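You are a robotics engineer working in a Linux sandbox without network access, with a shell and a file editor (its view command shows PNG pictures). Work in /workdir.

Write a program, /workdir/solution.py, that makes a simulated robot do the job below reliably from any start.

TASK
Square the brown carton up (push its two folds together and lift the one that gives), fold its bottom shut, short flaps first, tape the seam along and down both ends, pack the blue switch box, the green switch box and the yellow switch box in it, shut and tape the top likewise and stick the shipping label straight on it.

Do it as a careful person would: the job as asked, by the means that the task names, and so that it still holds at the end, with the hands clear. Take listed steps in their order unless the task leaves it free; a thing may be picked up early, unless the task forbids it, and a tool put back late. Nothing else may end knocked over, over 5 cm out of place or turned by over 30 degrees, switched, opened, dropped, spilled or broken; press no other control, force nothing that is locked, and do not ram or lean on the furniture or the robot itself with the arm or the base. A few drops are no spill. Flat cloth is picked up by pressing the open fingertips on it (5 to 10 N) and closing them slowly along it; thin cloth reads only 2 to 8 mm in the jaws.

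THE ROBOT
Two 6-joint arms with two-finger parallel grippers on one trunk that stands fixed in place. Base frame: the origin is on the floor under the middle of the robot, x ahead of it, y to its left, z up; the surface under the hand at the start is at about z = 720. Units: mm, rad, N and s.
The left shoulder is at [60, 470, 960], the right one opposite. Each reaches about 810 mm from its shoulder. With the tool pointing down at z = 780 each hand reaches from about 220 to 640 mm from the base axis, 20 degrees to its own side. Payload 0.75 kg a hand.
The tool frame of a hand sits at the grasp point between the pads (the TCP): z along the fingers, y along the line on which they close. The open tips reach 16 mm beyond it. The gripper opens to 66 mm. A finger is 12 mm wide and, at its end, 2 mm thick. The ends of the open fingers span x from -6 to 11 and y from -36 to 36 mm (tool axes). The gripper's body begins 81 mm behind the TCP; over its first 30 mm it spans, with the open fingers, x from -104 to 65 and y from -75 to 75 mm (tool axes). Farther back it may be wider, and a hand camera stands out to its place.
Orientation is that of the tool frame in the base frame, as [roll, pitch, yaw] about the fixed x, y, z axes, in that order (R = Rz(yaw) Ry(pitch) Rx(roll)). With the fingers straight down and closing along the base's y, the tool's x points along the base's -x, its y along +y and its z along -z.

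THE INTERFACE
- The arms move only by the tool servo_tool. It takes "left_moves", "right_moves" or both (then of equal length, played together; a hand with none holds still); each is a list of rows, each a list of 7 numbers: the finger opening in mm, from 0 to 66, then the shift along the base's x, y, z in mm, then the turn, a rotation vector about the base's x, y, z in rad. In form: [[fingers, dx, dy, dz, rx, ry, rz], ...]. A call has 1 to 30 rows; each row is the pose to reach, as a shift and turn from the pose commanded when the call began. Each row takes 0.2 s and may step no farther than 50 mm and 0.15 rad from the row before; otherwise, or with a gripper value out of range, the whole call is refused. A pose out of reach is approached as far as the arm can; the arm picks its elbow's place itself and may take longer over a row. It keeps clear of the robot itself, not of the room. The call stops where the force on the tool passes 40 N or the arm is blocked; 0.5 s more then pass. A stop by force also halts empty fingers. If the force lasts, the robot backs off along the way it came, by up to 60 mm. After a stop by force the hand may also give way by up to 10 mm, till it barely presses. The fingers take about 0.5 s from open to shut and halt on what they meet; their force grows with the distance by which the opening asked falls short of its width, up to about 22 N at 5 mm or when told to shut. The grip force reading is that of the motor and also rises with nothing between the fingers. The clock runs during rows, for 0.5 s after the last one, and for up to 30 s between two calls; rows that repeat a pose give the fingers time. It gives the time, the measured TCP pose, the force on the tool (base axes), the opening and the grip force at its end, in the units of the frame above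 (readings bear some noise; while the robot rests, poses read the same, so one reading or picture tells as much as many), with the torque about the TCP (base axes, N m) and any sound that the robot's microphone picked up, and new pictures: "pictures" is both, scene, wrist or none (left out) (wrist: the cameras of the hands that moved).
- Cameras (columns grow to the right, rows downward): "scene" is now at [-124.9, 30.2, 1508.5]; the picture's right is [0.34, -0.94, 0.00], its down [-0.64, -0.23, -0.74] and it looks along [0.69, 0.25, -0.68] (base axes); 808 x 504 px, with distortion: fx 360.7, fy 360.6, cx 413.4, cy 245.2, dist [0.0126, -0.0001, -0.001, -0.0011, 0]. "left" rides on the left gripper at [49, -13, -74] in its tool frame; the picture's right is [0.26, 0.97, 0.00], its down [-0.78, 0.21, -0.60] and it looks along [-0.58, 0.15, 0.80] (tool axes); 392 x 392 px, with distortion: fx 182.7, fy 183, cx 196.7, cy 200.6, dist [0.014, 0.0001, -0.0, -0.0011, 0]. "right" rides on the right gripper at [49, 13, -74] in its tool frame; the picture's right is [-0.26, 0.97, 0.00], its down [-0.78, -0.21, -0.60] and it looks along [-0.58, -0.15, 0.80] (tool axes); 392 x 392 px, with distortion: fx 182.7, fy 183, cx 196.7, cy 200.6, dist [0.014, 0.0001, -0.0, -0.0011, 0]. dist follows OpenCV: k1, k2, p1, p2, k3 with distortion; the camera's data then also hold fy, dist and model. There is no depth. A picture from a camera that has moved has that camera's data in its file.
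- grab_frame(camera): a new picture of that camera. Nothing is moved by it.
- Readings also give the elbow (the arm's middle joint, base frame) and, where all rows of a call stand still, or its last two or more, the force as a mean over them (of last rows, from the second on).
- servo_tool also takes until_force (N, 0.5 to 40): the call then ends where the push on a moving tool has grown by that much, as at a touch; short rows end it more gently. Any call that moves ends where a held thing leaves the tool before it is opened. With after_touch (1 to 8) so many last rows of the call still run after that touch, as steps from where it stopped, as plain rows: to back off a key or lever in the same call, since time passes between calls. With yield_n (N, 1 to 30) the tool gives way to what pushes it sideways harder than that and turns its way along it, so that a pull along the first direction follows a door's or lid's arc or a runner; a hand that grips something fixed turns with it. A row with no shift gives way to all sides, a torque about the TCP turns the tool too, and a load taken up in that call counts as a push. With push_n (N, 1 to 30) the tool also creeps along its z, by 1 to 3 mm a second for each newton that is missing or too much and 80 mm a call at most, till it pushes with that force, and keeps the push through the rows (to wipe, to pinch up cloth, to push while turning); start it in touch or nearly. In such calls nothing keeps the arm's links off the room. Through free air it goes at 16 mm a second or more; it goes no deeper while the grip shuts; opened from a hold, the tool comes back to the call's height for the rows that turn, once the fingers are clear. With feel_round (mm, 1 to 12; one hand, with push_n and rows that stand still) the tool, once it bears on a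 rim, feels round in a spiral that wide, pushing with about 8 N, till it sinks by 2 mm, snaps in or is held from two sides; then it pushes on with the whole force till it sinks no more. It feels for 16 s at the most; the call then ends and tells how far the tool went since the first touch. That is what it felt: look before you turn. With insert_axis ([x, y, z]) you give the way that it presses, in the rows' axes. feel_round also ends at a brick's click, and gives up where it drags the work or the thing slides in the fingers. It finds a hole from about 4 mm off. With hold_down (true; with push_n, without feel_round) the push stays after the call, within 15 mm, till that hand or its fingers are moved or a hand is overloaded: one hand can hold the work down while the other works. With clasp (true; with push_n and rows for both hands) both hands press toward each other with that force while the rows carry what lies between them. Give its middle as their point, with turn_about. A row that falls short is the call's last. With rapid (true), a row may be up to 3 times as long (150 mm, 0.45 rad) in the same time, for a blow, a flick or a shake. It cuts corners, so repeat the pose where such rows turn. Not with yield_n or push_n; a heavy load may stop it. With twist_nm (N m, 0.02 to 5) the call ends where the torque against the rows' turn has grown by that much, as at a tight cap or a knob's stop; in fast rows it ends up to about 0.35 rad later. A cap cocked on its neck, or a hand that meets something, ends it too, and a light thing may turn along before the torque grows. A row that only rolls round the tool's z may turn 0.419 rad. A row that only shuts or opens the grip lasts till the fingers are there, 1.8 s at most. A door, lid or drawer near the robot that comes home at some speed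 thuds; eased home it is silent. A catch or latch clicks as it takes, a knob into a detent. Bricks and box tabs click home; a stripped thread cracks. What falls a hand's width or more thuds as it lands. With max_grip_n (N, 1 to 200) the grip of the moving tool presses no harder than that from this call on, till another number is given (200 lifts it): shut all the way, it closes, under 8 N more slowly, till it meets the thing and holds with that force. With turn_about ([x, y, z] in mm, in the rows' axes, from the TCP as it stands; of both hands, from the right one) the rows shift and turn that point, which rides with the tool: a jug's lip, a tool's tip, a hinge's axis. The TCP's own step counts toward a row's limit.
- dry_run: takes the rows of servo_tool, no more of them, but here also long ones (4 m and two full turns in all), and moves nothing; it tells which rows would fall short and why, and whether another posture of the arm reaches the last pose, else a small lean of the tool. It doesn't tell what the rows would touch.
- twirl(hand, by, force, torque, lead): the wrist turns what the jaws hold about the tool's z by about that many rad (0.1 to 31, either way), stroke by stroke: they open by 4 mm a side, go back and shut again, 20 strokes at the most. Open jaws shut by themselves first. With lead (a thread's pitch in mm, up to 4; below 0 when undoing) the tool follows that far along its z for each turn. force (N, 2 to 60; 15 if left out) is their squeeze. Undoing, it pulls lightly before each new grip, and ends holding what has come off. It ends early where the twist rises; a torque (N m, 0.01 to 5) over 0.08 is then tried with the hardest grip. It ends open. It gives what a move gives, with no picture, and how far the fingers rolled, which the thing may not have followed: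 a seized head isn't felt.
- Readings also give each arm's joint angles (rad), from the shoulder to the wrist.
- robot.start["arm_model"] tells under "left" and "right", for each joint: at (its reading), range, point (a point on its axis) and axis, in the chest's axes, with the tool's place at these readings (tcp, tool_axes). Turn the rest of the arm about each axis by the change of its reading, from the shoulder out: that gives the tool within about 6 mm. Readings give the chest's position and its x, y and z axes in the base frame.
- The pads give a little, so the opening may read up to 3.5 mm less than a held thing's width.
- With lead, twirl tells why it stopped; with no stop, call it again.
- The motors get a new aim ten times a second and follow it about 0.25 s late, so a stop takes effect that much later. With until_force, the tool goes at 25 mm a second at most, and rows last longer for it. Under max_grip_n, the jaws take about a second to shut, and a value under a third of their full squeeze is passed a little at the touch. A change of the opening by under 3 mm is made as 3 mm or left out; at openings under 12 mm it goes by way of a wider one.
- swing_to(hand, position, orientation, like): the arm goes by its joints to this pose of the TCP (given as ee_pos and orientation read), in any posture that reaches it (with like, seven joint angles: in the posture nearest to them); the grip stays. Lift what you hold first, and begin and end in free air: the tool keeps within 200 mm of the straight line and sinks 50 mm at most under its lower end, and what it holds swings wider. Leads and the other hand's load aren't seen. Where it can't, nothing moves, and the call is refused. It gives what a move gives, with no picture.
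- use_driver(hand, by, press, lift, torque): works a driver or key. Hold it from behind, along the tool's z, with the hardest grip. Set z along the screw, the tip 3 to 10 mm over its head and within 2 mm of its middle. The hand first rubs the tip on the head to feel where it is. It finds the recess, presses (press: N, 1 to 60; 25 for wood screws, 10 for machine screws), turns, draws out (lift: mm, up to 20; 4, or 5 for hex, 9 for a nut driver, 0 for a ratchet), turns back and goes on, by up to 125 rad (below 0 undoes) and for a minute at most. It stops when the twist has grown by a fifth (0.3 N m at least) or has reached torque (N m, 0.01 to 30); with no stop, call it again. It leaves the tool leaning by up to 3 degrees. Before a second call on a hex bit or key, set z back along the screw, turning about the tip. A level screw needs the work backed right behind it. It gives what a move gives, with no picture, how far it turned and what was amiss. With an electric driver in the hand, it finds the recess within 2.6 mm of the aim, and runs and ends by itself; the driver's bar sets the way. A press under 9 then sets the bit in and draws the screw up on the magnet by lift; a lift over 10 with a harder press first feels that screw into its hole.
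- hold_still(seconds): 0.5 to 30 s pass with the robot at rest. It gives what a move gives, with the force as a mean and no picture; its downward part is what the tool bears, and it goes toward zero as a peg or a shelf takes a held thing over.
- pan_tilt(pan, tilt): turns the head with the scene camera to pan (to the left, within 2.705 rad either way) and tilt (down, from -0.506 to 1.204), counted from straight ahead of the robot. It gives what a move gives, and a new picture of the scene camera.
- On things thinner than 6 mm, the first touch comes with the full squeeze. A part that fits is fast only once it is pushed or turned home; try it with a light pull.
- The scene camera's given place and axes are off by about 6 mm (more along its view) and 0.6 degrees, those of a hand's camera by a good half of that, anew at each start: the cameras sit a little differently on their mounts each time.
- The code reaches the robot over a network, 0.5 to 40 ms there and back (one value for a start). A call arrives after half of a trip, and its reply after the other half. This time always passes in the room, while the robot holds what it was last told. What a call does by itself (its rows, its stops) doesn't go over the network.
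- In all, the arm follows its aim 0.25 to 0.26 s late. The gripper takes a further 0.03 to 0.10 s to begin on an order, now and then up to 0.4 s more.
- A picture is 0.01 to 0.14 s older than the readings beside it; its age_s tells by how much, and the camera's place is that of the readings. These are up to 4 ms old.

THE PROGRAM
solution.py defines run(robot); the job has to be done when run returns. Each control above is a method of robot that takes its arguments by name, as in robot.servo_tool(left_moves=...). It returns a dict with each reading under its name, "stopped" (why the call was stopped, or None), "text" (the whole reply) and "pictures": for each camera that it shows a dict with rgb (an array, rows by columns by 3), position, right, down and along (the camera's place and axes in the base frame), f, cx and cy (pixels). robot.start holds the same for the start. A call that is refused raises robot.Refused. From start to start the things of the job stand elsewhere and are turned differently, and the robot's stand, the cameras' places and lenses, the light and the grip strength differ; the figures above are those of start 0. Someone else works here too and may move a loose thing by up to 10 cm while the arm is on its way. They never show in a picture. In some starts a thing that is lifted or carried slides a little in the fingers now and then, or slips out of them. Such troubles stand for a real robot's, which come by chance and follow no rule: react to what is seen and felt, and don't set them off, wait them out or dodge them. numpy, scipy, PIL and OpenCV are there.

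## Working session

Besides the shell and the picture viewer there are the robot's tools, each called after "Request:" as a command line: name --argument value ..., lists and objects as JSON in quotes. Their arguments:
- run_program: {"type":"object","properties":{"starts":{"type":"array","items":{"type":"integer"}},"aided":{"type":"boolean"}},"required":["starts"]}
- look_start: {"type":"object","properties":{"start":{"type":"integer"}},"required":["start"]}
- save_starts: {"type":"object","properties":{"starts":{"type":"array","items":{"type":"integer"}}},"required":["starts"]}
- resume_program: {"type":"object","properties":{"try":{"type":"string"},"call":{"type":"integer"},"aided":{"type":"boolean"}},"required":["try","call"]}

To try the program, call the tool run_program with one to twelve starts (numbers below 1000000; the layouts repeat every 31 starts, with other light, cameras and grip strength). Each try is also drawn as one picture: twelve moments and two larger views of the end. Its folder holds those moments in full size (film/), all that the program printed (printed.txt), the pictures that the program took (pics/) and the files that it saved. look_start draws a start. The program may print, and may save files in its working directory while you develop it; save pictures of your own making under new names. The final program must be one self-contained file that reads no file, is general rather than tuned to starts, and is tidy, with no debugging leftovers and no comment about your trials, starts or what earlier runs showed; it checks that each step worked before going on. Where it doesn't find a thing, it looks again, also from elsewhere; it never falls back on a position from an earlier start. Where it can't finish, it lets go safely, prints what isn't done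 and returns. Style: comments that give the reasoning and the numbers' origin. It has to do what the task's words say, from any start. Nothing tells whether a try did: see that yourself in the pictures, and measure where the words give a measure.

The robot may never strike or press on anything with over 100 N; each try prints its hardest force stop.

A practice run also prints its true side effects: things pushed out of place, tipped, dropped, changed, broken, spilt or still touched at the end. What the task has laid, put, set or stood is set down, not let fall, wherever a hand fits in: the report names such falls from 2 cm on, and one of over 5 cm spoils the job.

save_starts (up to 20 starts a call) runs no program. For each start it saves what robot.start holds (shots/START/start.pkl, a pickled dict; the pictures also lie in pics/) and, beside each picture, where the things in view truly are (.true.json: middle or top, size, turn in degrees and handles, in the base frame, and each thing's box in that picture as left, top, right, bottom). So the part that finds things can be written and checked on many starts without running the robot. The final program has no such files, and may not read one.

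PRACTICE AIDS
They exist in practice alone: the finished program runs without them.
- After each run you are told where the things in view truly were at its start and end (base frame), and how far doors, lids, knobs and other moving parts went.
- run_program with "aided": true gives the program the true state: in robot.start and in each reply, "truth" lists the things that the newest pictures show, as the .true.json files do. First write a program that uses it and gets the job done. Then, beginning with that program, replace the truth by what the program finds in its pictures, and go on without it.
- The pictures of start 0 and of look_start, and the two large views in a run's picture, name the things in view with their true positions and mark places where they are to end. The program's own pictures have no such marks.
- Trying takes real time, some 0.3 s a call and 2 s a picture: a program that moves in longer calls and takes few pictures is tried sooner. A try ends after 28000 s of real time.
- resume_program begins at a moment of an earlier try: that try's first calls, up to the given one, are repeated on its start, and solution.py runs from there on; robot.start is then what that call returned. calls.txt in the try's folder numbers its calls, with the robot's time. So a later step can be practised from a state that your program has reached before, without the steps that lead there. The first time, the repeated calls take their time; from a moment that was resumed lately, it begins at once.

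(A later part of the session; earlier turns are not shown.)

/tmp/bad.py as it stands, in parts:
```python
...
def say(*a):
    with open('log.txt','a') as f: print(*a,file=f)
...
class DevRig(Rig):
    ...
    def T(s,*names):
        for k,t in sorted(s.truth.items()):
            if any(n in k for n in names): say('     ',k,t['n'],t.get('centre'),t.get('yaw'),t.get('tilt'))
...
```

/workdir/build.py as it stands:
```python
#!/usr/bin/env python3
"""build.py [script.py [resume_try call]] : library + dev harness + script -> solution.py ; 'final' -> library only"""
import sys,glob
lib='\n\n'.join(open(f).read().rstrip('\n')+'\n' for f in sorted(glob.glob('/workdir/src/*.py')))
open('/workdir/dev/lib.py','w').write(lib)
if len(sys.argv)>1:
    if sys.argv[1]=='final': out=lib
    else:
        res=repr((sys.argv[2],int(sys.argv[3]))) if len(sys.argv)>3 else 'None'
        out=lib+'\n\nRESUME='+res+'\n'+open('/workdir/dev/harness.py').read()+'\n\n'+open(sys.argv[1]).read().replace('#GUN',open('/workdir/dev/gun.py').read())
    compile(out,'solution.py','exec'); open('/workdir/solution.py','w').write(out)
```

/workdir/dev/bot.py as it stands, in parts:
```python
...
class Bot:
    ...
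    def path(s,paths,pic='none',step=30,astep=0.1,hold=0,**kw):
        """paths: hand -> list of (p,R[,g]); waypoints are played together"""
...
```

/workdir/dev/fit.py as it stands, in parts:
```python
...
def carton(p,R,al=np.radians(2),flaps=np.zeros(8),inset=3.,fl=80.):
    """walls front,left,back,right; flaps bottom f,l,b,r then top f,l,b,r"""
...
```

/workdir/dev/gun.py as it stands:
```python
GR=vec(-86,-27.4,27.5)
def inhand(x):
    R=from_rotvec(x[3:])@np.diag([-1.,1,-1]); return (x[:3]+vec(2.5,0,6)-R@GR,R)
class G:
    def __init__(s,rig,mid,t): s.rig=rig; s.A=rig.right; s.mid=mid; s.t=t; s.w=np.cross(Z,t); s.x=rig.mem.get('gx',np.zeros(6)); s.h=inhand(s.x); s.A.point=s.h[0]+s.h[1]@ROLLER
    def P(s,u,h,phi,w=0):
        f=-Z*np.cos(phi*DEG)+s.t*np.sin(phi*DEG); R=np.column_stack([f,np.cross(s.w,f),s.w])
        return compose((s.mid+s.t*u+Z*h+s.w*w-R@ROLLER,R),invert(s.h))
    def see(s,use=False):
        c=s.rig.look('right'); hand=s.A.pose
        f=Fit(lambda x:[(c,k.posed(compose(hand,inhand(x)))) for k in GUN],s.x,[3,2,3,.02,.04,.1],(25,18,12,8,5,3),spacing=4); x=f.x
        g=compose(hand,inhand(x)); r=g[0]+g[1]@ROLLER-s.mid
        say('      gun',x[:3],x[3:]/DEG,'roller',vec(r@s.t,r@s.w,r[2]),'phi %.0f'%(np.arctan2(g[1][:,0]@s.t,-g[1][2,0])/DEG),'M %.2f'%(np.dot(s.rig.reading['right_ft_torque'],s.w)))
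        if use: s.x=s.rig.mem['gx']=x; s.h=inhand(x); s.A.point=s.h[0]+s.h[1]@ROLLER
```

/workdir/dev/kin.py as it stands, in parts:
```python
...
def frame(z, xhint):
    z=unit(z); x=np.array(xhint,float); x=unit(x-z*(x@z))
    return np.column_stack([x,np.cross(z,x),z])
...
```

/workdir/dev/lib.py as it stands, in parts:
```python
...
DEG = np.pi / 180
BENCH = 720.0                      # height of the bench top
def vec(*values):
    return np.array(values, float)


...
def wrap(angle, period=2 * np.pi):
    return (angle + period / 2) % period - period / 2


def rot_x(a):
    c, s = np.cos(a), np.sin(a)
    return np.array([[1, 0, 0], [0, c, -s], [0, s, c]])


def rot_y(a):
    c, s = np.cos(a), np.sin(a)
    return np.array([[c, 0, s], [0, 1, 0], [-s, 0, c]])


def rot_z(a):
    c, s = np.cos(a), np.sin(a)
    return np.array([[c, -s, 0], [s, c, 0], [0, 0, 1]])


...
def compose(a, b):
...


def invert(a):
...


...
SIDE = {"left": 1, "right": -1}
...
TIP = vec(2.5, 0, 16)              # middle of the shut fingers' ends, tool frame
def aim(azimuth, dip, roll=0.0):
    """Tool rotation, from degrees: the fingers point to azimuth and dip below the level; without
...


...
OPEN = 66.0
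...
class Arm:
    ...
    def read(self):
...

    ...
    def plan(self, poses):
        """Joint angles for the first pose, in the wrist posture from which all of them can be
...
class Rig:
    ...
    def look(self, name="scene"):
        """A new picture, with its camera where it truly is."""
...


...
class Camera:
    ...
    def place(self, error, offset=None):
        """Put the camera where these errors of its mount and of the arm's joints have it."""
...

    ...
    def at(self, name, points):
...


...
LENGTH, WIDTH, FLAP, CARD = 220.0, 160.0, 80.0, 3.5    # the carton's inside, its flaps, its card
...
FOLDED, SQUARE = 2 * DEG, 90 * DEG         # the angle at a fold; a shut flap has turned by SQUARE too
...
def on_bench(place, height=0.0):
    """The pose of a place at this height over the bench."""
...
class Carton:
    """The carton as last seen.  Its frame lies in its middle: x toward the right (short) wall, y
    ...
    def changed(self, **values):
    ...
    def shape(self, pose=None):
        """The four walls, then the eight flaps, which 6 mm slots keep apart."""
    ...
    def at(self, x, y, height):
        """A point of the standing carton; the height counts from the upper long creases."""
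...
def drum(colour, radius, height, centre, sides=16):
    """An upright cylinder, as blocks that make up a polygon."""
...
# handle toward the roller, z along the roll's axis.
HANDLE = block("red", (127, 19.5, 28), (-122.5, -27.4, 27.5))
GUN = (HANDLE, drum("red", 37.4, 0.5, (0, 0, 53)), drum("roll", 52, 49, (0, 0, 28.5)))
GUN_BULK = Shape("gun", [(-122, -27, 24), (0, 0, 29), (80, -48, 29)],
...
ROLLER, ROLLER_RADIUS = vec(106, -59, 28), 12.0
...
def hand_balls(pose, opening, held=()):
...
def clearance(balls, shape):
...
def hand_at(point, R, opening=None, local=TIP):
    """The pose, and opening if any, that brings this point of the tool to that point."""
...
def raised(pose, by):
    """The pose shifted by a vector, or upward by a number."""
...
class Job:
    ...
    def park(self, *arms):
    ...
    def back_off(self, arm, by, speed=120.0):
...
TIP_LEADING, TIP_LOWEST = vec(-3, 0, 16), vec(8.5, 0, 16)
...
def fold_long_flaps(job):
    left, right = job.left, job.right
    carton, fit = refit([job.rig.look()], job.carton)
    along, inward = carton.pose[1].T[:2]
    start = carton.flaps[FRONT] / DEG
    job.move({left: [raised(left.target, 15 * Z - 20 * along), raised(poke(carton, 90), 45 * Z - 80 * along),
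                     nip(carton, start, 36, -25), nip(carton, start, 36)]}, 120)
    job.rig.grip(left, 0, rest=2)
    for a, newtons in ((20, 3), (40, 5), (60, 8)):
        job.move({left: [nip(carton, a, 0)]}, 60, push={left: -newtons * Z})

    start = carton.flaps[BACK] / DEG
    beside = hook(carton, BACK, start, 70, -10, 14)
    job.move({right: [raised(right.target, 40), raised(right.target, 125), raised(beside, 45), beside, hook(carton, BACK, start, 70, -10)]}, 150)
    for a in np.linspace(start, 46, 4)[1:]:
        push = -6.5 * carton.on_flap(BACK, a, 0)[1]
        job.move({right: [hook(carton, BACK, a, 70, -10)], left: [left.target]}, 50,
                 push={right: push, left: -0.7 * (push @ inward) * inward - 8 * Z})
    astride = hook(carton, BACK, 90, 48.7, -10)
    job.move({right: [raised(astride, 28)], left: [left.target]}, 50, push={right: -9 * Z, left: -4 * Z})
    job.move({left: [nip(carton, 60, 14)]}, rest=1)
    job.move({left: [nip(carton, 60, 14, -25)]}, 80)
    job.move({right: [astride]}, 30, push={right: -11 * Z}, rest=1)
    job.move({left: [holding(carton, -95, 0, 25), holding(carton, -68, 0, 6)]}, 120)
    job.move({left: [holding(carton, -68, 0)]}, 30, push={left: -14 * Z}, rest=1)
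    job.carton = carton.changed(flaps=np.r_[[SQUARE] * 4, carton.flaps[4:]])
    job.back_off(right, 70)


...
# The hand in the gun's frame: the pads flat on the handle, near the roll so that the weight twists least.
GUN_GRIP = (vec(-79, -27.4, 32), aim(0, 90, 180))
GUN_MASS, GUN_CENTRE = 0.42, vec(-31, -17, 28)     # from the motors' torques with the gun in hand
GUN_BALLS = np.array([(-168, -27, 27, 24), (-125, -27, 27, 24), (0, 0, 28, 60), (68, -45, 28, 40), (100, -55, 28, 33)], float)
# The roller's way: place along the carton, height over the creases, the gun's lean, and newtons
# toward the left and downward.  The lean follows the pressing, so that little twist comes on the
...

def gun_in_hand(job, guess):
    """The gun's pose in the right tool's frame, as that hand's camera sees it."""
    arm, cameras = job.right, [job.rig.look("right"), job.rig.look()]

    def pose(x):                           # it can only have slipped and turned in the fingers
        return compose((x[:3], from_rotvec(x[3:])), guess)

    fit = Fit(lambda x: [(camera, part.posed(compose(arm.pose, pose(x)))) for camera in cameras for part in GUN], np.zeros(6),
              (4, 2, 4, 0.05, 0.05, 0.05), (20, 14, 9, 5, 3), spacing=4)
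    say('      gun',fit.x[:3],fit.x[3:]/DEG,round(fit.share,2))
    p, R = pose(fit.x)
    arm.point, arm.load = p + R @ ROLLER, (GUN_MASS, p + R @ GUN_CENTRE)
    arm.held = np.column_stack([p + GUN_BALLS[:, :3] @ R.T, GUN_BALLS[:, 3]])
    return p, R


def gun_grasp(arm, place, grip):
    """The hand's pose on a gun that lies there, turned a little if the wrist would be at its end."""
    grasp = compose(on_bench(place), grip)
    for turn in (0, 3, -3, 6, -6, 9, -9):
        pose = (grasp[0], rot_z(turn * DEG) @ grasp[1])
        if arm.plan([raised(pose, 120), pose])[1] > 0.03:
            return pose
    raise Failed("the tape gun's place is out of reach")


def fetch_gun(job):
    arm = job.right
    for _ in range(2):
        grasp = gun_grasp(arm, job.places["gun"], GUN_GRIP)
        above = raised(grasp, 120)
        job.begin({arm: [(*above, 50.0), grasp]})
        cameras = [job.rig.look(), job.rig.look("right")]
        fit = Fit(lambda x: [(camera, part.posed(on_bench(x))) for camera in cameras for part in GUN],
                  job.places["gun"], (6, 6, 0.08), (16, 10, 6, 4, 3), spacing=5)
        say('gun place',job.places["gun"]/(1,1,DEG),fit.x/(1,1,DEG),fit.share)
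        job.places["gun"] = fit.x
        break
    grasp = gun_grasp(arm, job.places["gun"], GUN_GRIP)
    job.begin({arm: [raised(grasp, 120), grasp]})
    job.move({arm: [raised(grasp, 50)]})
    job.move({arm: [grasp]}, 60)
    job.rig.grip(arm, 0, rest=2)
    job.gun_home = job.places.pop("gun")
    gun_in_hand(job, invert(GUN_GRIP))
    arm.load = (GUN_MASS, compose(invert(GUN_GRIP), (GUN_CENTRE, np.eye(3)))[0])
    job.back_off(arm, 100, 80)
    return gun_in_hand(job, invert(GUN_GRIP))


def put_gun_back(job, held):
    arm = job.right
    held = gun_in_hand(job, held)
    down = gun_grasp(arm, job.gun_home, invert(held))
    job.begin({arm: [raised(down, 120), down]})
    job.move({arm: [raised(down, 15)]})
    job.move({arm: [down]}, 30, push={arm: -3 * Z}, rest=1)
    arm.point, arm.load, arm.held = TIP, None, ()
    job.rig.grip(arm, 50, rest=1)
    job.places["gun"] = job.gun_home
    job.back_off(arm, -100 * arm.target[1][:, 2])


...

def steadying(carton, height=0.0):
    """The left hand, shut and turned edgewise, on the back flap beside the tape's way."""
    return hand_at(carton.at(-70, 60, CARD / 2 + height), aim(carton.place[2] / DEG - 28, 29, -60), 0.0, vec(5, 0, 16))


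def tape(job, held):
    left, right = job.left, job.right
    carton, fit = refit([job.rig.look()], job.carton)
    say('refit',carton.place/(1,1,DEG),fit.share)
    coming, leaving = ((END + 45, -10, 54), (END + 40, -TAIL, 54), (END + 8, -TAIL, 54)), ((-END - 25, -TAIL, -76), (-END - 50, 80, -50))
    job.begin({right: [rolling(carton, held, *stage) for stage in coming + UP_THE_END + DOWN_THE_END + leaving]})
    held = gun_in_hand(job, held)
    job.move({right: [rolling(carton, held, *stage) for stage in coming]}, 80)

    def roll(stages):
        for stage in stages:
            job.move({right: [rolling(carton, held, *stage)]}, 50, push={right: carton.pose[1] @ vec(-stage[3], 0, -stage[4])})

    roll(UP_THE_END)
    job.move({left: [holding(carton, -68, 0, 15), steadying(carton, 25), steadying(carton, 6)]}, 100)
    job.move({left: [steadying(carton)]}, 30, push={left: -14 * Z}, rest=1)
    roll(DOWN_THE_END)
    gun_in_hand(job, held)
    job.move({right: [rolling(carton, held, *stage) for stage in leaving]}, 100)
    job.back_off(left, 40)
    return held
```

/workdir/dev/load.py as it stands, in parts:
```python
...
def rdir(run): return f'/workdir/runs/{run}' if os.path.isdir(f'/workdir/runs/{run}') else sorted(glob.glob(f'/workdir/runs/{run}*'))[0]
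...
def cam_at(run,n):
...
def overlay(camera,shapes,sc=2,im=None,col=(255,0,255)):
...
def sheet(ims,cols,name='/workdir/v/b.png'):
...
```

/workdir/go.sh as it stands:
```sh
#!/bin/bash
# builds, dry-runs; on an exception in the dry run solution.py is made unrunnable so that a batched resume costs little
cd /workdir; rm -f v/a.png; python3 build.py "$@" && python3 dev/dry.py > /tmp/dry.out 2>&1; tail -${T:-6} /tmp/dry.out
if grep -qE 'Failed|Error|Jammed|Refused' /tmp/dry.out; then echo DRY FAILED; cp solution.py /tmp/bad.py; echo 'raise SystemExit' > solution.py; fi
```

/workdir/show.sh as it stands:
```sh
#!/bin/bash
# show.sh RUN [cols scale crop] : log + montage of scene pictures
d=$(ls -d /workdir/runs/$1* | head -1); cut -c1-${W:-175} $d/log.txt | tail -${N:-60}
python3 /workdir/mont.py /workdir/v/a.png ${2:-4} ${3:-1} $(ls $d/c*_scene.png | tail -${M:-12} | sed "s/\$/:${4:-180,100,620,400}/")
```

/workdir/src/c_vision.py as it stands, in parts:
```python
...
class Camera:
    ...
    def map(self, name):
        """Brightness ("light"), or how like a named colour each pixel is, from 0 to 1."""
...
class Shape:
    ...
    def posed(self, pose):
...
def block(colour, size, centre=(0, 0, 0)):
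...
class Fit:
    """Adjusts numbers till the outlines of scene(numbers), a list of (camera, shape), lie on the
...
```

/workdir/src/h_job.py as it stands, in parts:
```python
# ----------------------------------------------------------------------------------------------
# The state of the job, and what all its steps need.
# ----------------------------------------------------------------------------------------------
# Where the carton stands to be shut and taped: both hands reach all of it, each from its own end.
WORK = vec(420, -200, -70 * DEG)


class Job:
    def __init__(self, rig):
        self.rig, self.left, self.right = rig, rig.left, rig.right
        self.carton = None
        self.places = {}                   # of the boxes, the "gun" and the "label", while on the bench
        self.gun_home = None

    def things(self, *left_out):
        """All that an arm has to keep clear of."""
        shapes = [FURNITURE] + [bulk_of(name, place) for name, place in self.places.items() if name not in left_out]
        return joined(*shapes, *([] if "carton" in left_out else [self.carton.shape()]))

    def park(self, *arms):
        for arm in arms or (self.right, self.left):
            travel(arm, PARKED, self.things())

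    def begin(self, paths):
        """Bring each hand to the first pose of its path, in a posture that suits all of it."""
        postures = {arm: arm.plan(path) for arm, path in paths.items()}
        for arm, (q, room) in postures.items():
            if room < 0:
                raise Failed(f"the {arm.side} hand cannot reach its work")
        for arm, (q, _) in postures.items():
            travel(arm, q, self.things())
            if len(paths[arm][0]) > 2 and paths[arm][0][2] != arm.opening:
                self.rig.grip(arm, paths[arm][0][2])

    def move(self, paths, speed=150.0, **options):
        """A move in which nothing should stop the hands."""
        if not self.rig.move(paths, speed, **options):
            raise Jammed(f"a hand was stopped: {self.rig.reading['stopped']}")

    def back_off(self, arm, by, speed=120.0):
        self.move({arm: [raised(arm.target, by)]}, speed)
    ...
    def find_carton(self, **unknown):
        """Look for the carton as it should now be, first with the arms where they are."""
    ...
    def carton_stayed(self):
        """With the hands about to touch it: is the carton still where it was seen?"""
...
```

View /workdir/v/b.png

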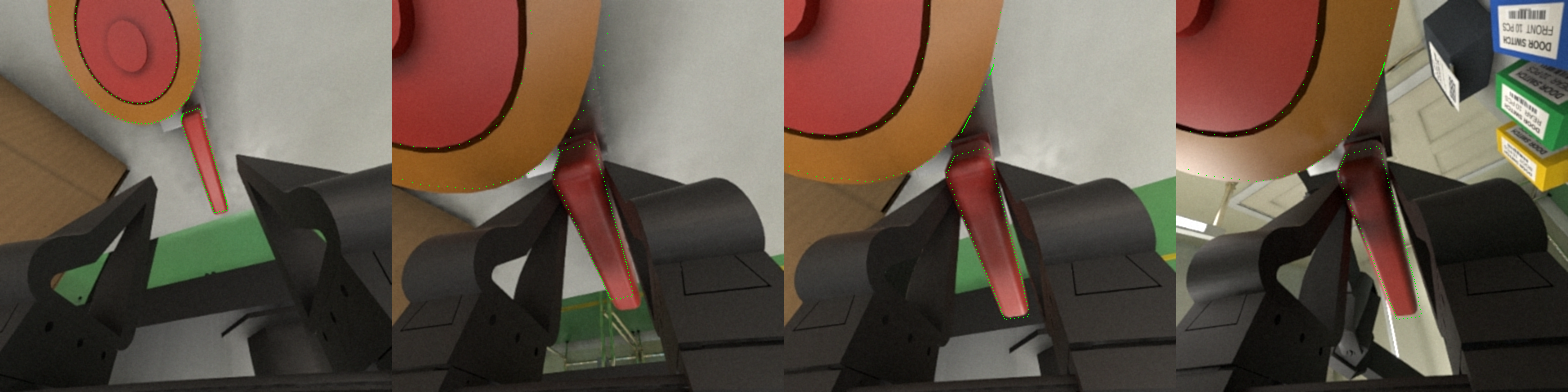

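```bash
cd /workdir; cat > /tmp/g.py <<'E'
import sys; sys.path.insert(0,'dev')
from load import *
np.set_printoptions(precision=2)
pre=[cam_at('061',n) for n in (114,115)]; inh=[cam_at('061',n) for n in (120,123,129,160)]
def parts(m): return (block("red",(127+m[0],19.5+m[1],28+m[2]),(-122.5-m[0]/2+m[3],-27.4+m[4],27.5+m[5])),drum("red",35+m[6],0.5,(0,0,54+m[7])),drum("roll",52+m[8],49,(0,0,28.5)))
def scene(x):
    P=parts(x[3:12]); o=[(c,p.posed(on_bench(x[:3]))) for c in pre for p in P]
    o+=[(inh[0],p.posed(on_bench(x[12:15]))) for p in P]
    for k,c in enumerate(inh[1:]):
        e=x[15:18]; held=compose((vec(e[0],x[18],e[1]),rot_y(e[2])@rot_z(x[19])@rot_x(x[20])),invert(GUN_GRIP))
        o+=[(c,p.posed(compose(c.rig.right.pose,held))) for p in P]
    return o
x0=np.r_[490.7,-430.2,-5.1*DEG,np.zeros(9),490.7,-430.2,-5.1*DEG,0,0,-4*DEG,0,0,0]
fit=Fit(scene,x0,np.r_[4,4,.03,6,2,2,4,2,2,3,3,2,4,4,.03,3,3,.05,1,.02,.02],(20,16,12,9,6,4,3),spacing=4)
print(fit.x[:3]/(1,1,DEG),'model',fit.x[3:12],fit.doubt[3:12],'\n',fit.x[12:15]/(1,1,DEG),fit.x[15:18]/(1,1,DEG),fit.x[18:]/(1,DEG,DEG),fit.share)
sc=scene(fit.x); ims=[overlay(c,[s for k,s in sc if k is c],sc=1,col=(0,255,0)) for c in (pre[1],inh[0],inh[1],inh[3])]
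sheet(ims,4)
E
python3 /tmp/g.py
```

```text
[ 491.77 -430.39   -4.2 ] model [-1.08 -1.25 -2.16 -2.44  1.67  3.45  1.18  1.38  1.29] [1.04 0.3  1.3  0.43 0.31 0.64 0.16 0.41 0.16] 
 [ 492.68 -430.76   -5.19] [ 1.44 -0.49 -4.55] [ 1.06 -0.64 -0.66] 0.529245283018868
```

```bash
cd /workdir; python3 - <<'E'
import re
p='src/d_things.py'; s=open(p).read()
s=s.replace('''HANDLE = block("red", (127, 19.5, 28), (-122.5, -27.4, 27.5))
GUN = (HANDLE, drum("red", 37.4, 0.5, (0, 0, 53)), drum("roll", 52, 49, (0, 0, 28.5)))''','''GUN = (block("red", (126, 19, 26), (-124, -26.3, 30)), drum("red", 36.2, 0.5, (0, 0, 55)), drum("roll", 53, 49, (0, 0, 28.5)))''')
open(p,'w').write(s)
p='src/k_tape.py'; s=open(p).read()
s=s.replace('vec(-79, -27.4, 32)','vec(-79, -26.3, 32)')
a=s.index('def gun_in_hand'); b=s.index('def gun_grasp')
s=s[:a]+'''def hold_gun(arm, held):
    p, R = held
    arm.point, arm.load = p + R @ ROLLER, (GUN_MASS, p + R @ GUN_CENTRE)
    arm.held = np.column_stack([p + GUN_BALLS[:, :3] @ R.T, GUN_BALLS[:, 3]])
    return held


def gun_in_hand(job):
    """The gun's pose in the right tool's frame, as that hand's camera sees it."""
    arm, camera = job.right, job.rig.look("right")

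    def pose(x):                           # between flat pads it can only slide and turn in their plane
        return compose((vec(x[0], 0, x[1]), rot_y(x[2])), invert(GUN_GRIP))

    def scene(x):
        return [(camera, part.posed(compose(arm.pose, pose(x)))) for part in GUN[:2]]

    fit = max((Fit(scene, (0, 0, sag * DEG), (8, 6, 0.15), (24, 14, 9, 5, 3), spacing=4) for sag in (-4, -12, 4)), key=lambda f: f.share)
    say('      gun',fit.x/(1,1,DEG),round(fit.share,2))
    return hold_gun(arm, pose(fit.x))


'''+s[b:]
s=s.replace('''    gun_in_hand(job, invert(GUN_GRIP))
    arm.load = (GUN_MASS, compose(invert(GUN_GRIP), (GUN_CENTRE, np.eye(3)))[0])
    job.back_off(arm, 100, 80)
    return gun_in_hand(job, invert(GUN_GRIP))''','''    hold_gun(arm, invert(GUN_GRIP))
    job.back_off(arm, 100, 80)
    return gun_in_hand(job)''')
s=s.replace('gun_in_hand(job, held)','gun_in_hand(job)')
a=s.index('def steadying'); b=s.index('def tape(')
s=s[:a]+'''def steadying(carton, height=0.0):
    """The left hand, shut, on the back flap beside the tape's way."""
    return hand_at(carton.at(-78, 58, CARD / 2 + height), aim(carton.place[2] / DEG - 36, 22), 0.0, TIP_LOWEST)


'''+s[b:]
s=s.replace('push={left: -14 * Z}','push={left: -13 * Z}')
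open(p,'w').write(s)
p='src/j_shut.py'; s=open(p).read()
s=s.replace('push={left: -14 * Z}','push={left: -13 * Z}')
open(p,'w').write(s)
E
cat > dev/drypatch.py <<'E'
class _F: share=0.9; x=None
def refit(cameras,carton,*a,**k): return carton,_F
def gun_in_hand(job): return hold_gun(job.right,invert(GUN_GRIP))
E
python3 build.py; python3 - <<'E'
import sys; sys.path.insert(0,'/workdir/dev')
import lib; lib.say=print
from load import *
import glob
for run in ('061','060'):
  for f in sorted(glob.glob(rdir(run)+'/c*_right.png')):
    n=int(f.split('/c')[-1][:3]); c=cam_at(run,n)
    if c.rig.right.width>30: continue
    c.rig.look=lambda name:c; print(run,n,end=''); gun_in_hand(Job(c.rig))
E
cat > dev/t4.py <<'E'
def main(rig,job):
    held=gun_in_hand(job); held=tape(job,held); put_gun_back(job,held); job.park(); rig.look(); say(rig.sounds); rig.T('gun')
E
T=3 ./go.sh dev/t4.py 061_start1 122
```

```text
061 120      gun [ 4.9 -1.7  5.6] 0.5
061 123      gun [ 2.9 -3.5 -3.5] 0.59
061 129      gun [ 1.9  3.1 -1.1] 0.75
061 160      gun [ 2.4 -1.8 -3.3] 0.33
061 164      gun [ 1.4 -2.5 -5.7] 0.45
060 133      gun [  8.  -14.1 -10.2] 0.49
060 139      gun [  7.7 -10.  -11.4] 0.48
060 159      gun [  8.1  -9.8 -10.7] 0.47
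060 185      gun [  5.3 -11.8 -18. ] 0.4
[]
      red tape gun 155 [452.0, -439.0, 850.0] -8.0 2
calls 155 sim 218 real 1 cpu 2
```

```bash
cd /workdir; python3 - <<'E'
import sys; sys.path.insert(0,'/workdir/dev')
from load import *
ims=[]
for n in (120,123,129,160):
    c=cam_at('061',n); ims.append(c.map('red'))
for n in (120,123,129,160):
    c=cam_at('061',n); r=cv2.GaussianBlur(c.rgb.astype(np.float32),(0,0),.6); ims.append(np.clip(2*(r[...,0]-r[...,1])/(r[...,0]+40),0,1))
sheet([cv2.resize(np.dstack([np.uint8(i*255)]*3),None,fx=.6,fy=.6) for i in ims],4)
print([cam_at('061',n).rgb[[60,152,170],[60,60,60]].tolist() for n in (120,123,129,160)])
E
```

```text
[[[151, 67, 62], [120, 76, 31], [137, 86, 32]], [[165, 71, 65], [155, 99, 43], [161, 105, 45]], [[96, 34, 26], [76, 51, 27], [68, 45, 20]], [[140, 60, 51], [170, 137, 109], [187, 159, 137]]]
```

View /workdir/v/b.png

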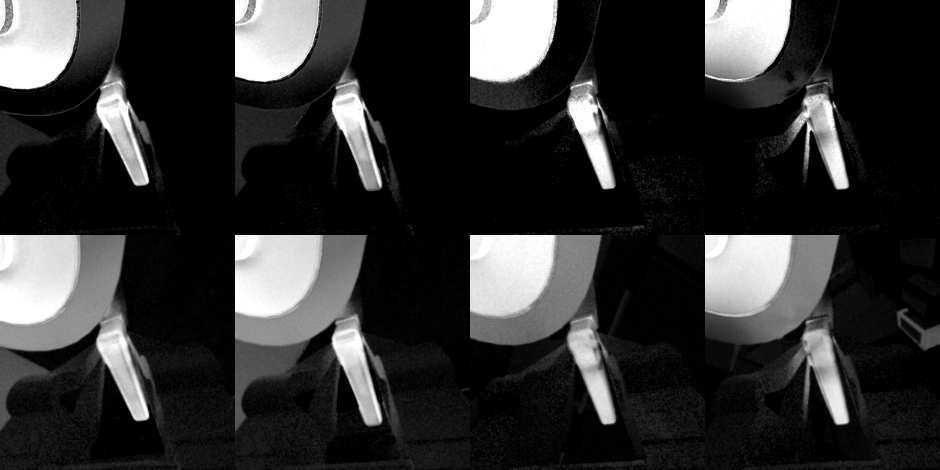

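```bash
cd /workdir; python3 - <<'E'
p='src/k_tape.py'; s=open(p).read()
s=s.replace("for part in GUN[:2]]","for part in (GUN[1], HANDLE_END)]").replace("(24, 14, 9, 5, 3), spacing=4)","(24, 14, 9, 5, 3), spacing=3)")
s=s.replace("# The roller's way:","HANDLE_END = block(\"red\", (20, 19, 26), (-177, -26.3, 30))     # the rest of it is mirrored in the fingers\n# The roller's way:")
open(p,'w').write(s)
E
python3 build.py; cat > /tmp/g2.py <<'E'
import sys; sys.path.insert(0,'/workdir/dev')
import lib; lib.say=print
from load import *
import glob
ims=[]
for run in ('061','060'):
  for f in sorted(glob.glob(rdir(run)+'/c*_right.png')):
    n=int(f.split('/c')[-1][:3]); c=cam_at(run,n)
    if c.rig.right.width>30: continue
    c.rig.look=lambda name:c; print(run,n,end=''); h=gun_in_hand(Job(c.rig))
    ims.append(overlay(c,[p.posed(compose(c.rig.right.pose,h)) for p in (GUN[1],HANDLE_END)],sc=1,col=(0,255,0))[:340,:300])
sheet(ims,5)
E
python3 /tmp/g2.py
```

```text
061 120      gun [ 5.6 -2.7  6.2] 0.25
061 123      gun [ 2.9 -3.7 -3.6] 0.51
061 129      gun [ 1.1  1.  -4.1] 0.56
061 160      gun [ 2.4 -2.3 -3.1] 0.44
061 164      gun [ 1.9 -1.  -4. ] 0.3
060 133      gun [  0.7  -3.  -15.6] 0.3
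060 139      gun [  7.4  -7.7 -12.8] 0.28
060 159      gun [ 1.4 -1.6 -1.4] 0.24
060 185      gun [  6.4  -5.5 -12.1] 0.18
```

```bash
cd /workdir; python3 - <<'E'
p='src/k_tape.py'; s=open(p).read()
s=s.replace("max((Fit(scene, (0, 0, sag * DEG), (8, 6, 0.15), (24, 14, 9, 5, 3), spacing=3) for sag in (-4, -12, 4)), key=lambda f: f.share)","Fit(scene, (0, 0, -4 * DEG), (8, 6, 0.15), (40, 28, 20, 15, 15), spacing=3)")
s=s.replace("round(fit.share,2))\n    return hold","round(fit.share,2),len(fit.misses)/fit.expected,np.median(np.abs(fit.misses)))\n    return hold")
open(p,'w').write(s)
E
python3 build.py; python3 /tmp/g2.py
```

```text
061 120      gun [ 3.1 -5.9  1.2] 0.14 0.8928571428571429 3.8047729589505614
061 123      gun [ 2.9 -3.6 -3.4] 0.54 0.8947368421052632 0.9521776296670984
061 129      gun [ 1.   1.4 -4. ] 0.58 0.8983050847457628 0.8984315227362798
061 160      gun [ 2.3 -2.  -3.2] 0.46 0.8596491228070176 1.1131094160139645
061 164      gun [ 1.9 -1.  -4. ] 0.3 0.8596491228070176 1.9119038025781674
060 133      gun [  8.  -13.2 -10.4] 0.37 0.8653846153846154 1.309192565693194
060 139      gun [  8.2  -7.  -11.9] 0.28 0.7547169811320755 1.8528161024053476
060 159      gun [  8.1  -9.5 -10.3] 0.26 0.7924528301886793 1.933732687567994
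060 185      gun [  6.3  -6.  -11.7] 0.18 0.7454545454545455 7.980262073892286
```

View /workdir/v/b.png

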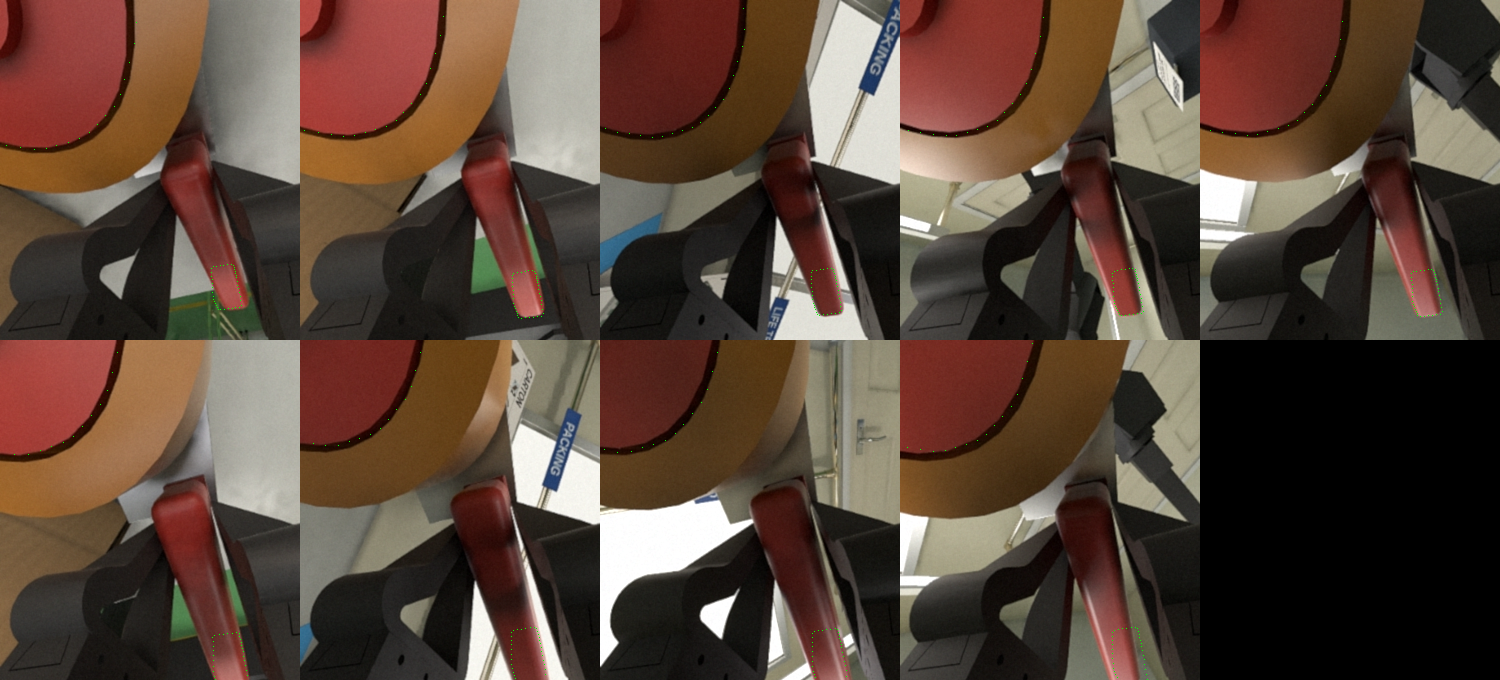

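```bash
cd /workdir; python3 - <<'E'
p='src/k_tape.py'; s=open(p).read()
s=s.replace("# between flat pads it can only slide and turn in their plane\n        return compose((vec(x[0], 0, x[1]), rot_y(x[2])), invert(GUN_GRIP))","# it can slide and turn between the pads, and the fingers give\n        return compose((vec(x[0], 0, x[1]), rot_y(x[2]) @ rot_z(x[3])), invert(GUN_GRIP))")
s=s.replace("(0, 0, -4 * DEG), (8, 6, 0.15)","(0, 0, -4 * DEG, 0), (8, 4, 0.15, 0.05)").replace("fit.x/(1,1,DEG),round(fit.share,2),len","fit.x/(1,1,DEG,DEG),round(fit.share,2),len")
open(p,'w').write(s)
E
python3 build.py; python3 /tmp/g2.py
```

```text
061 120      gun [ 2.7 -2.6 -0.8 -2.6] 0.66 0.896551724137931 0.8805718425403629
061 123      gun [ 2.8 -2.7 -4.  -0.5] 0.47 0.8947368421052632 1.0113453641480856
061 129      gun [ 0.9  1.8 -4.2 -0.3] 0.59 0.8983050847457628 0.7876409441694396
061 160      gun [ 2.6 -3.4 -2.1  1.1] 0.39 0.8928571428571429 1.26383560765009
061 164      gun [ 2.2 -2.4 -3.   1. ] 0.67 0.8947368421052632 0.811266205979206
060 133      gun [  7.2  -2.3 -17.   -0.1] 0.19 0.7192982456140351 2.166182477572364
060 139      gun [ 9.4 -5.6 -4.   2.6] 0.17 0.6538461538461539 1.9690005010794087
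060 159      gun [10.3 -2.6 -3.1 -0.1] 0.34 0.6981132075471698 1.32408046090503
060 185      gun [  7.5  -2.9 -13.5   3.2] 0.42 0.7818181818181819 0.9175318989178735
```

```bash
cd /workdir; T=2 ./go.sh dev/t4.py 061_start1 122
```

```text
      red tape gun 155 [452.0, -439.0, 850.0] -8.0 2
calls 155 sim 218 real 1 cpu 2
```

Request:
resume_program --try "061_start1" --call 122 --aided true

```text
start 1: the program ran to its end; ended at 291 s after 37 calls; force stops 0; side effects: none; picture: runs/064_start1/film.png
truly, at the start (base frame, mm): blue switch box middle [446.0, 123.0, 743.0], turned 10.0 degrees; brown carton inside top [331.0, -77.0, 803.0], turned -87.0 degrees; green switch box middle [434.0, 207.0, 743.0], turned 2.0 degrees; yellow switch box middle [428.0, 296.0, 743.0], turned 9.0 degrees; shipping label middle [609.0, 221.0, 795.0], turned -105.0 degrees; brown carton left wall middle [373.0, -44.0, 728.0], turned to 2.0 degrees (shut 90.0, open 0.0); brown carton left bottom flap middle [286.0, -49.0, 728.0], turned to 0.0 degrees (shut 90.0, open 0.0); brown carton front bottom flap middle [284.0, -80.0, 722.0], turned to 0.0 degrees (shut 90.0, open 0.0); brown carton left top flap middle [461.0, -39.0, 728.0], turned to 0.0 degrees (shut 90.0, open 0.0); brown carton front top flap middle [466.0, -69.0, 722.0], turned to 0.0 degrees (shut 90.0, open 0.0); brown carton back wall middle [385.0, -234.0, 731.0], turned to 178.0 degrees (shut 90.0, open 0.0); brown carton back bottom flap middle [293.0, -239.0, 731.0], turned to 0.0 degrees (shut 90.0, open 0.0); brown carton back top flap middle [476.0, -229.0, 731.0], turned to 0.0 degrees (shut 90.0, open 0.0); label feeder middle [634.0, 214.0, 757.0], turned -105.0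 degrees
truly, at the end (base frame, mm): brown carton middle [344.0, -240.0, 851.0], turned -67.0 degrees; blue switch box middle [446.0, 123.0, 743.0], turned 10.0 degrees; brown carton inside top [419.0, -208.0, 896.0], turned -67.0 degrees; green switch box middle [434.0, 207.0, 743.0], turned 2.0 degrees; yellow switch box middle [428.0, 296.0, 743.0], turned 9.0 degrees; shipping label middle [609.0, 221.0, 795.0], turned -105.0 degrees; brown carton right wall middle [462.0, -310.0, 851.0], turned to 90.6 degrees (shut 90.0, open 0.0); brown carton front bottom flap middle [381.0, -224.0, 902.0], turned to 90.3 degrees (shut 90.0, open 0.0); red tape gun middle [444.0, -439.0, 749.0], turned -8.0 degrees; brown carton right top flap middle [462.0, -310.0, 764.0], turned to -0.0 degrees (shut 90.0, open 0.0); brown carton back bottom flap middle [456.0, -190.0, 902.0], turned to 90.3 degrees (shut 90.0, open 0.0)
truly, parts that move: brown carton left wall turns from 90 (shut) to 0 (open) degrees: 2 at the start, 2 to 90.7 on the way, 90.6 at the end; brown carton left bottom flap turns from 90 (shut) to 0 (open) degrees: 0 at the start, 0 to 101.4 on the way, 90 at the end; brown carton front bottom flap turns from 90 (shut) to 0 (open) degrees: 0 at the start, 0 to 90.3 on the way, 90.3 at the end; brown carton left top flap turns from 90 (shut) to 0 (open) degrees: 0 at the start, 0 to 0 on the way, 0 at the end; brown carton front top flap turns from 90 (shut) to 0 (open) degrees: 0 at the start, 0 to 0.1 on the way, 0.1 at the end; brown carton back wall turns from 90 (shut) to 0 (open) degrees: 178 at the start, 89.3 to 178 on the way, 89.4 at the end; brown carton back bottom flap turns from 90 (shut) to 0 (open) degrees: 0 at the start, -23.9 to 90.3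 on the way, 90.3 at the end; brown carton back top flap turns from 90 (shut) to 0 (open) degrees: 0 at the start, 0 to 3.5 on the way, 1.6 at the end
```

```bash
cd /workdir; cut -c1-110 runs/064_start1/log.txt | sed 's/ b 90.*@/@/'; f=$(ls runs/064_start1/c*_scene.png | tail -1); python3 mont.py v/a.png 1 3 $f:360,130,560,300
```

```text
   T#123 91@ 419 -208 851 y-67 t90
      gun [ 2.7 -3.  -3.9 -0.4] 0.49 0.8947368421052632 1.0244056828912758
   T#124 91@ 420 -208 851 y-67 t90
refit [ 425.  -208.1  -66.9] 0.8518518518518519
   T#128 91@ ? y-67 t90
      gun [ 1.3 -0.8 -3.3  0.1] 0.6 0.8947368421052632 0.918240873435891
#129 tape R 555 -478 936 e 0 1 3 a1 F 3 -1 -7 w22 |  
   !130 heard: rip
#130 tape.roll R 552 -468 933 e -0 4 0 a2 F 4 -5 -7 w22 |  
   !131 heard: rip
#131 tape.roll R 551 -466 982 e -1 6 2 a3 F 2 -4 -7 w22 |  
#132 tape.roll R 543 -446 1032 e -0 7 2 a1 F 4 -1 -6 w22 |  
#133 tape.roll R 501 -356 1092 e 0 -3 -0 a0 F 3 0 -5 w22 |  
   !134 heard: rip
#134 tape.roll R 480 -308 1100 e -0 -2 -0 a0 F 3 1 0 w22 |  
   !135 heard: rip, rip
#135 tape.roll R 442 -210 1100 e 4 -4 -1 a1 F -0 -3 6 w22 |  
#136 tape L 448 -113 910 e 0 2 -5 a0 F -3 3 0 w0 |  
#137 tape L 449 -116 909 e 2 -0 -0 a1 F -4 4 20 w0 |  
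   !138 heard: rip, rip
#138 tape.roll R 411 -135 1100 e 4 -2 -1 a1 F -1 -3 6 w22 |  
   !139 heard: rip
#139 tape.roll R 383 -70 1095 e 4 -1 -3 a2 F -2 -3 4 w22 |  
#140 tape.roll R 339 25 1051 e 1 -0 -2 a2 F -1 -4 -3 w22 |  
#141 tape.roll R 321 68 975 e 1 -1 -2 a2 F -1 -4 -3 w22 |  
   !142 heard: rip
#142 tape.roll R 323 64 979 e 1 -1 2 a3 F -1 8 -6 w22 |  
   !143 heard: rip
#143 tape.roll R 322 67 948 e 1 -1 -2 a3 F -2 -0 -2 w22 |  
#144 tape.roll R 321 67 928 e 0 -2 1 a3 F -2 1 -2 w22 |  
   T#145 91@ ? y-67 t90
      gun [ 1.7 -1.7 -3.4  0.6] 0.56 0.8947368421052632 1.029156153072595
   !146 heard: snap
#146 tape R 319 66 1130 e -2 -2 5 a2 F 0 1 -5 w22 |  
#147 tape.back_off L 448 -113 950 e 1 3 0 a0 F 1 -0 -2 w0 |  
   T#148 91@ ? y-67 t90
      gun [ 2.8 -2.9 -2.8  1.2] 0.66 0.8928571428571429 0.7773844535578381
#152 put_gun_back R 409 -451 750 e -1 -1 2 a0 F 2 -0 -2 w22 |  
#153 put_gun_back R 406 -451 734 e -4 -2 1 a1 F -9 -1 20 w22 |  
#154 put_gun_back R 406 -451 731 e -4 -2 -2 a1 F -2 0 1 w50 |  
#155 _back.back_off R 406 -449 833 e 0 -0 0 a0 F 0 -0 -1 w50 |  
   T#159@ ? y-67 t90
['rip', 'rip', 'rip', 'rip', 'rip', 'rip', 'rip', 'rip', 'rip', 'rip', 'snap']
      red tape gun 159 [444.0, -439.0, 749.0] -8.0 0
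calls 159 sim 291 real 139 cpu 3
```

View /workdir/v/a.png

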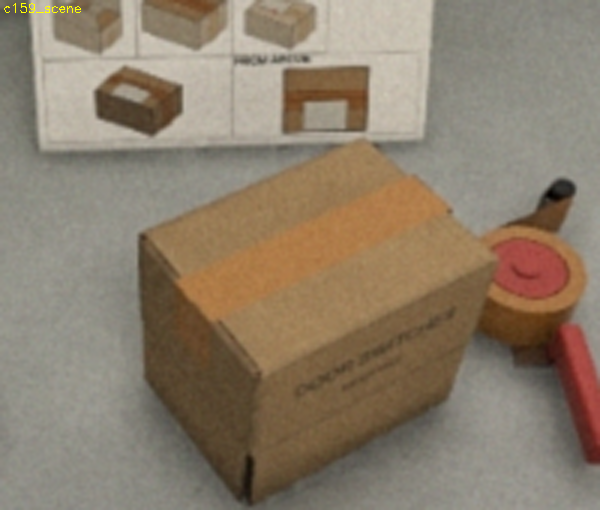

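```bash
cd /workdir; python3 - <<'E'
p='src/h_job.py'; s=open(p).read()
s=s.replace('''    def begin(self, paths):''','''    def best(self, arm, paths, *left_out):
        """The first of these paths that has ample room, in the joints and round the hand, or else the roomiest."""
        obstacles, merits = self.things(*left_out), []
        for path in paths:
            joints = arm.plan(path)[1]
            balls = np.vstack([hand_balls(pose[:2], pose[2] if len(pose) > 2 else arm.opening, arm.held) for pose in path])
            merits.append(min(80 * joints, clearance(balls, obstacles)) if joints > 0 else -np.inf)
            if merits[-1] > 12:
                break
        return paths[int(np.argmax(merits))]

    def begin(self, paths):''')
open(p,'w').write(s)
open('src/l_turn.py','w').write('''# ----------------------------------------------------------------------------------------------
# Turning the carton over: it is clasped by its end walls and rolled backward, a quarter at a time.
# ----------------------------------------------------------------------------------------------
CLASP = 7.0        # N: the carton weighs 1 N, and a fingertip dents its card from about 10 N


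def clasping(arm, frame, spot, roll, dip, gap=0.0):
    """An open hand with both tips on its end wall, in a frame that rides on the carton."""
    s = SIDE[arm.side]
    local = hand_at(vec(-s * (LENGTH / 2 + CARD + gap), *spot), rot_x(roll * DEG) @ aim(90 - 90 * s, dip), None, TIP_LEADING)
    return (*compose(frame, local), OPEN)


def carry(job, goal, quarters):
    """Clasp the carton and set it down as `goal`, rolled by a quarter or not at all."""
    carton = job.carton
    start, end = (carton.pose[0], rot_z(carton.place[2])), goal.pose[0]
    body = carton.shape(compose(invert(start), carton.pose))
    corners = np.vstack([body.centres + body.axes @ vec(i, j, 0) for i in (-1, 1) for j in (-1, 1)])
    frames = []
    for k in np.linspace(0, 1, 7):         # its lowest corner stays 18 mm over the bench
        R = rot_z(carton.place[2] + k * wrap(goal.place[2] - carton.place[2])) @ rot_x(-k * quarters * SQUARE)
        frames.append((vec(*(start[0] + k * (end - start[0]))[:2], BENCH + 18 - (corners @ R[2]).min()), R))
    down = (end, frames[-1][1])
    # High up on the wall before and after, with both tips off the flaps, which would give.
    spot = (-8, 40) if carton.stance == "lying" else (-30 * quarters, 8)
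    paths = {}
    for arm, rolls in ((job.left, (45, 55, 35, 65)), (job.right, (65, 55, 75, 45))):
        paths[arm] = job.best(arm, [
            [raised(clasping(arm, start, spot, roll, dip, 30), 50), clasping(arm, start, spot, roll, dip, 14),
             *(clasping(arm, frame, spot, roll, dip) for frame in (start, *frames, down)),
             clasping(arm, down, spot, roll, dip, 14), raised(clasping(arm, down, spot, roll, dip, 40), 60)]
            for dip in (48, 41, 54) for roll in np.array(rolls) - 45 * (1 - quarters)], "carton")
    job.begin(paths)
    if not job.carton_stayed():
        return False

    def go(first, last, frame, newtons, speed, **options):
        job.move({arm: path[first:last] for arm, path in paths.items()}, speed, **options,
                 push={arm: SIDE[arm.side] * newtons * frame[1][:, 0] for arm in paths})

    job.left.point = job.right.point = TIP_LEADING
    go(1, 2, start, 0, 100)
    for newtons in (1, 4, CLASP):
        go(2, 3, start, newtons, 30, rest=1)
    go(3, -3, frames[3], CLASP, 70)
    go(-3, -2, down, CLASP, 30, rest=1)
    go(-3, -2, down, 2, 30)
    go(-2, None, down, 0, 80)
    job.left.point = job.right.point = TIP
    job.carton = goal
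    job.park()
    job.find_carton(within=60.0, turn=16)
    return True


def turn_over(job):
    lying = Carton("lying", WORK).changed(flaps=Carton("upright", WORK).flaps)
    carry(job, lying, 1)
    carry(job, Carton("upright", WORK), 1)
''')
E
cat > dev/t6.py <<'E'
SPY=('go',)
def main(rig,job):
    job.find_carton(); turn_over(job)
E
T=6 ./go.sh dev/t6.py 064_start1 159
```

```text
calls 206 sim 291 real 2 cpu 3
```

Request:
resume_program --try "064_start1" --call 159 --aided true

```text
start 1: the program ran to its end; ended at 318 s after 17 calls; force stops 1, the hardest at 40 N; side effects: ship carton right is still touched; ship carton back bottom is still touched; picture: runs/065_start1/film.png
truly, at the start (base frame, mm): blue switch box middle [446.0, 123.0, 743.0], turned 10.0 degrees; brown carton inside top [331.0, -77.0, 803.0], turned -87.0 degrees; green switch box middle [434.0, 207.0, 743.0], turned 2.0 degrees; yellow switch box middle [428.0, 296.0, 743.0], turned 9.0 degrees; shipping label middle [609.0, 221.0, 795.0], turned -105.0 degrees; brown carton left wall middle [373.0, -44.0, 728.0], turned to 2.0 degrees (shut 90.0, open 0.0); brown carton left bottom flap middle [286.0, -49.0, 728.0], turned to 0.0 degrees (shut 90.0, open 0.0); brown carton front bottom flap middle [284.0, -80.0, 722.0], turned to 0.0 degrees (shut 90.0, open 0.0); brown carton left top flap middle [461.0, -39.0, 728.0], turned to 0.0 degrees (shut 90.0, open 0.0); brown carton front top flap middle [466.0, -69.0, 722.0], turned to 0.0 degrees (shut 90.0, open 0.0); brown carton back wall middle [385.0, -234.0, 731.0], turned to 178.0 degrees (shut 90.0, open 0.0); brown carton back bottom flap middle [293.0, -239.0, 731.0], turned to 0.0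 degrees (shut 90.0, open 0.0); brown carton back top flap middle [476.0, -229.0, 731.0], turned to 0.0 degrees (shut 90.0, open 0.0); label feeder middle [634.0, 214.0, 757.0], turned -105.0 degrees
truly, at the end (base frame, mm): brown carton middle [342.0, -221.0, 851.0], turned -70.0 degrees; blue switch box middle [446.0, 123.0, 743.0], turned 10.0 degrees; brown carton inside top [419.0, -193.0, 896.0], turned -70.0 degrees; green switch box middle [434.0, 207.0, 743.0], turned 2.0 degrees; yellow switch box middle [428.0, 296.0, 743.0], turned 9.0 degrees; shipping label middle [609.0, 221.0, 795.0], turned -105.0 degrees; brown carton right wall middle [458.0, -297.0, 851.0], turned to 90.5 degrees (shut 90.0, open 0.0); brown carton left bottom flap middle [395.0, -125.0, 898.0], turned to 90.0 degrees (shut 90.0, open 0.0); brown carton right bottom flap middle [443.0, -259.0, 898.0], turned to 90.0 degrees (shut 90.0, open 0.0); brown carton left wall middle [380.0, -87.0, 851.0], turned to 90.5 degrees (shut 90.0, open 0.0); brown carton right top flap middle [457.0, -297.0, 764.0], turned to -0.0 degrees (shut 90.0, open 0.0); brown carton back bottom flap middle [457.0, -177.0, 902.0], turned to 90.3 degrees (shut 90.0, open 0.0); brown carton front bottom flap middle [381.0, -207.0, 902.0], turned to 90.2 degrees (shut 90.0, open 0.0); brown carton back wall middle [495.0, -163.0, 851.0], turned to 89.5 degrees (shut 90.0, open 0.0); red tape gun middle [444.0, -439.0, 749.0], turned -8.0 degrees; brown carton left top flap middle [380.0, -87.0, 764.0], turned to 0.0 degrees (shut 90.0, open 0.0)
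truly, parts that move: brown carton left wall turns from 90 (shut) to 0 (open) degrees: 2 at the start, 2 to 90.6 on the way, 90.5 at the end; brown carton left bottom flap turns from 90 (shut) to 0 (open) degrees: 0 at the start, 0 to 90 on the way, 90 at the end; brown carton front bottom flap turns from 90 (shut) to 0 (open) degrees: 0 at the start, 0 to 90.3 on the way, 90.2 at the end; brown carton left top flap turns from 90 (shut) to 0 (open) degrees: 0 at the start, 0 to 0 on the way, 0 at the end; brown carton front top flap turns from 90 (shut) to 0 (open) degrees: 0 at the start, -8.8 to 0.1 on the way, -0 at the end; brown carton back wall turns from 90 (shut) to 0 (open) degrees: 178 at the start, 89.4 to 178 on the way, 89.5 at the end; brown carton back bottom flap turns from 90 (shut) to 0 (open) degrees: 0 at the start, 0 to 90.3 on the way, 90.3 at the end; brown carton back top flap turns from 90 (shut) to 0 (open) degrees: 0 at the start, 0 to 0 on the way, 0 at the end
```

```bash
cd /workdir; N=70 W=130 M=18 ./show.sh 065 6 0.7 340,60,620,330 | sed 's/ b [0-9?].*@/@/'
```

```text
   T#160@ ? y-67 t90
     found inverted [ 424.9 -208.4  -66.6] corner 90 flaps [90. 90. 90. 90.] share 0.90
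#162 carry.begin L 339 -84 905 e -2 -1 -1 a0 F -0 2 0 w66 |  
#164 carry.begin R 460 -356 907 e 1 -2 -1 a0 F -1 0 1 w66 |  
   T#165 91@ 419 -208 851 y-67 t90
#166 carry.go L 347 -98 856 e -1 1 -0 a0 F -1 4 1 w66 | R 454 -343 856 e 1 -3 -2 a0 F 0 -0 1 w66 |  
   T#167 91@ 419 -208 851 y-67 t90
#168 carry.go L 353 -110 856 e 0 1 -1 a0 F -1 6 2 w66 | R 448 -328 858 e 1 -1 -1 a0 F 2 -1 -3 w66 |  
   T#169 91@ ? y-67 t90
#170 carry.go L 354 -110 856 e 1 2 -0 a0 F -2 7 1 w66 | R 448 -327 858 e 0 -1 -0 a0 F 4 -3 -4 w66 |  
   T#171 91@ ? y-67 t90
#172 carry.go L 354 -110 857 e 1 1 1 a0 F -4 10 1 w66 | R 448 -328 858 e 0 -1 -0 a0 F 3 -6 -3 w66 |  
   T#173 91@ ? y-67 t90
#175 carry.go L 395 -102 930 e 0 0 0 a0 F -0 -0 4 w65 | R 462 -303 844 e 0 0 0 a0 F 5 -1 -1 w66 |  stopped in row 2 (left hand): t
   T#176 90@ ? y-70 t90
", line 1546, in main
", line 1467, in turn_over
", line 1454, in carry
", line 1447, in go
", line 1047, in move
<run_path>.Jammed: a hand was stopped: stopped in row 2 (left hand): the force on the tool passed its limit at 40 N (the readings 

calls 176 sim 318 real 46 cpu 3
```

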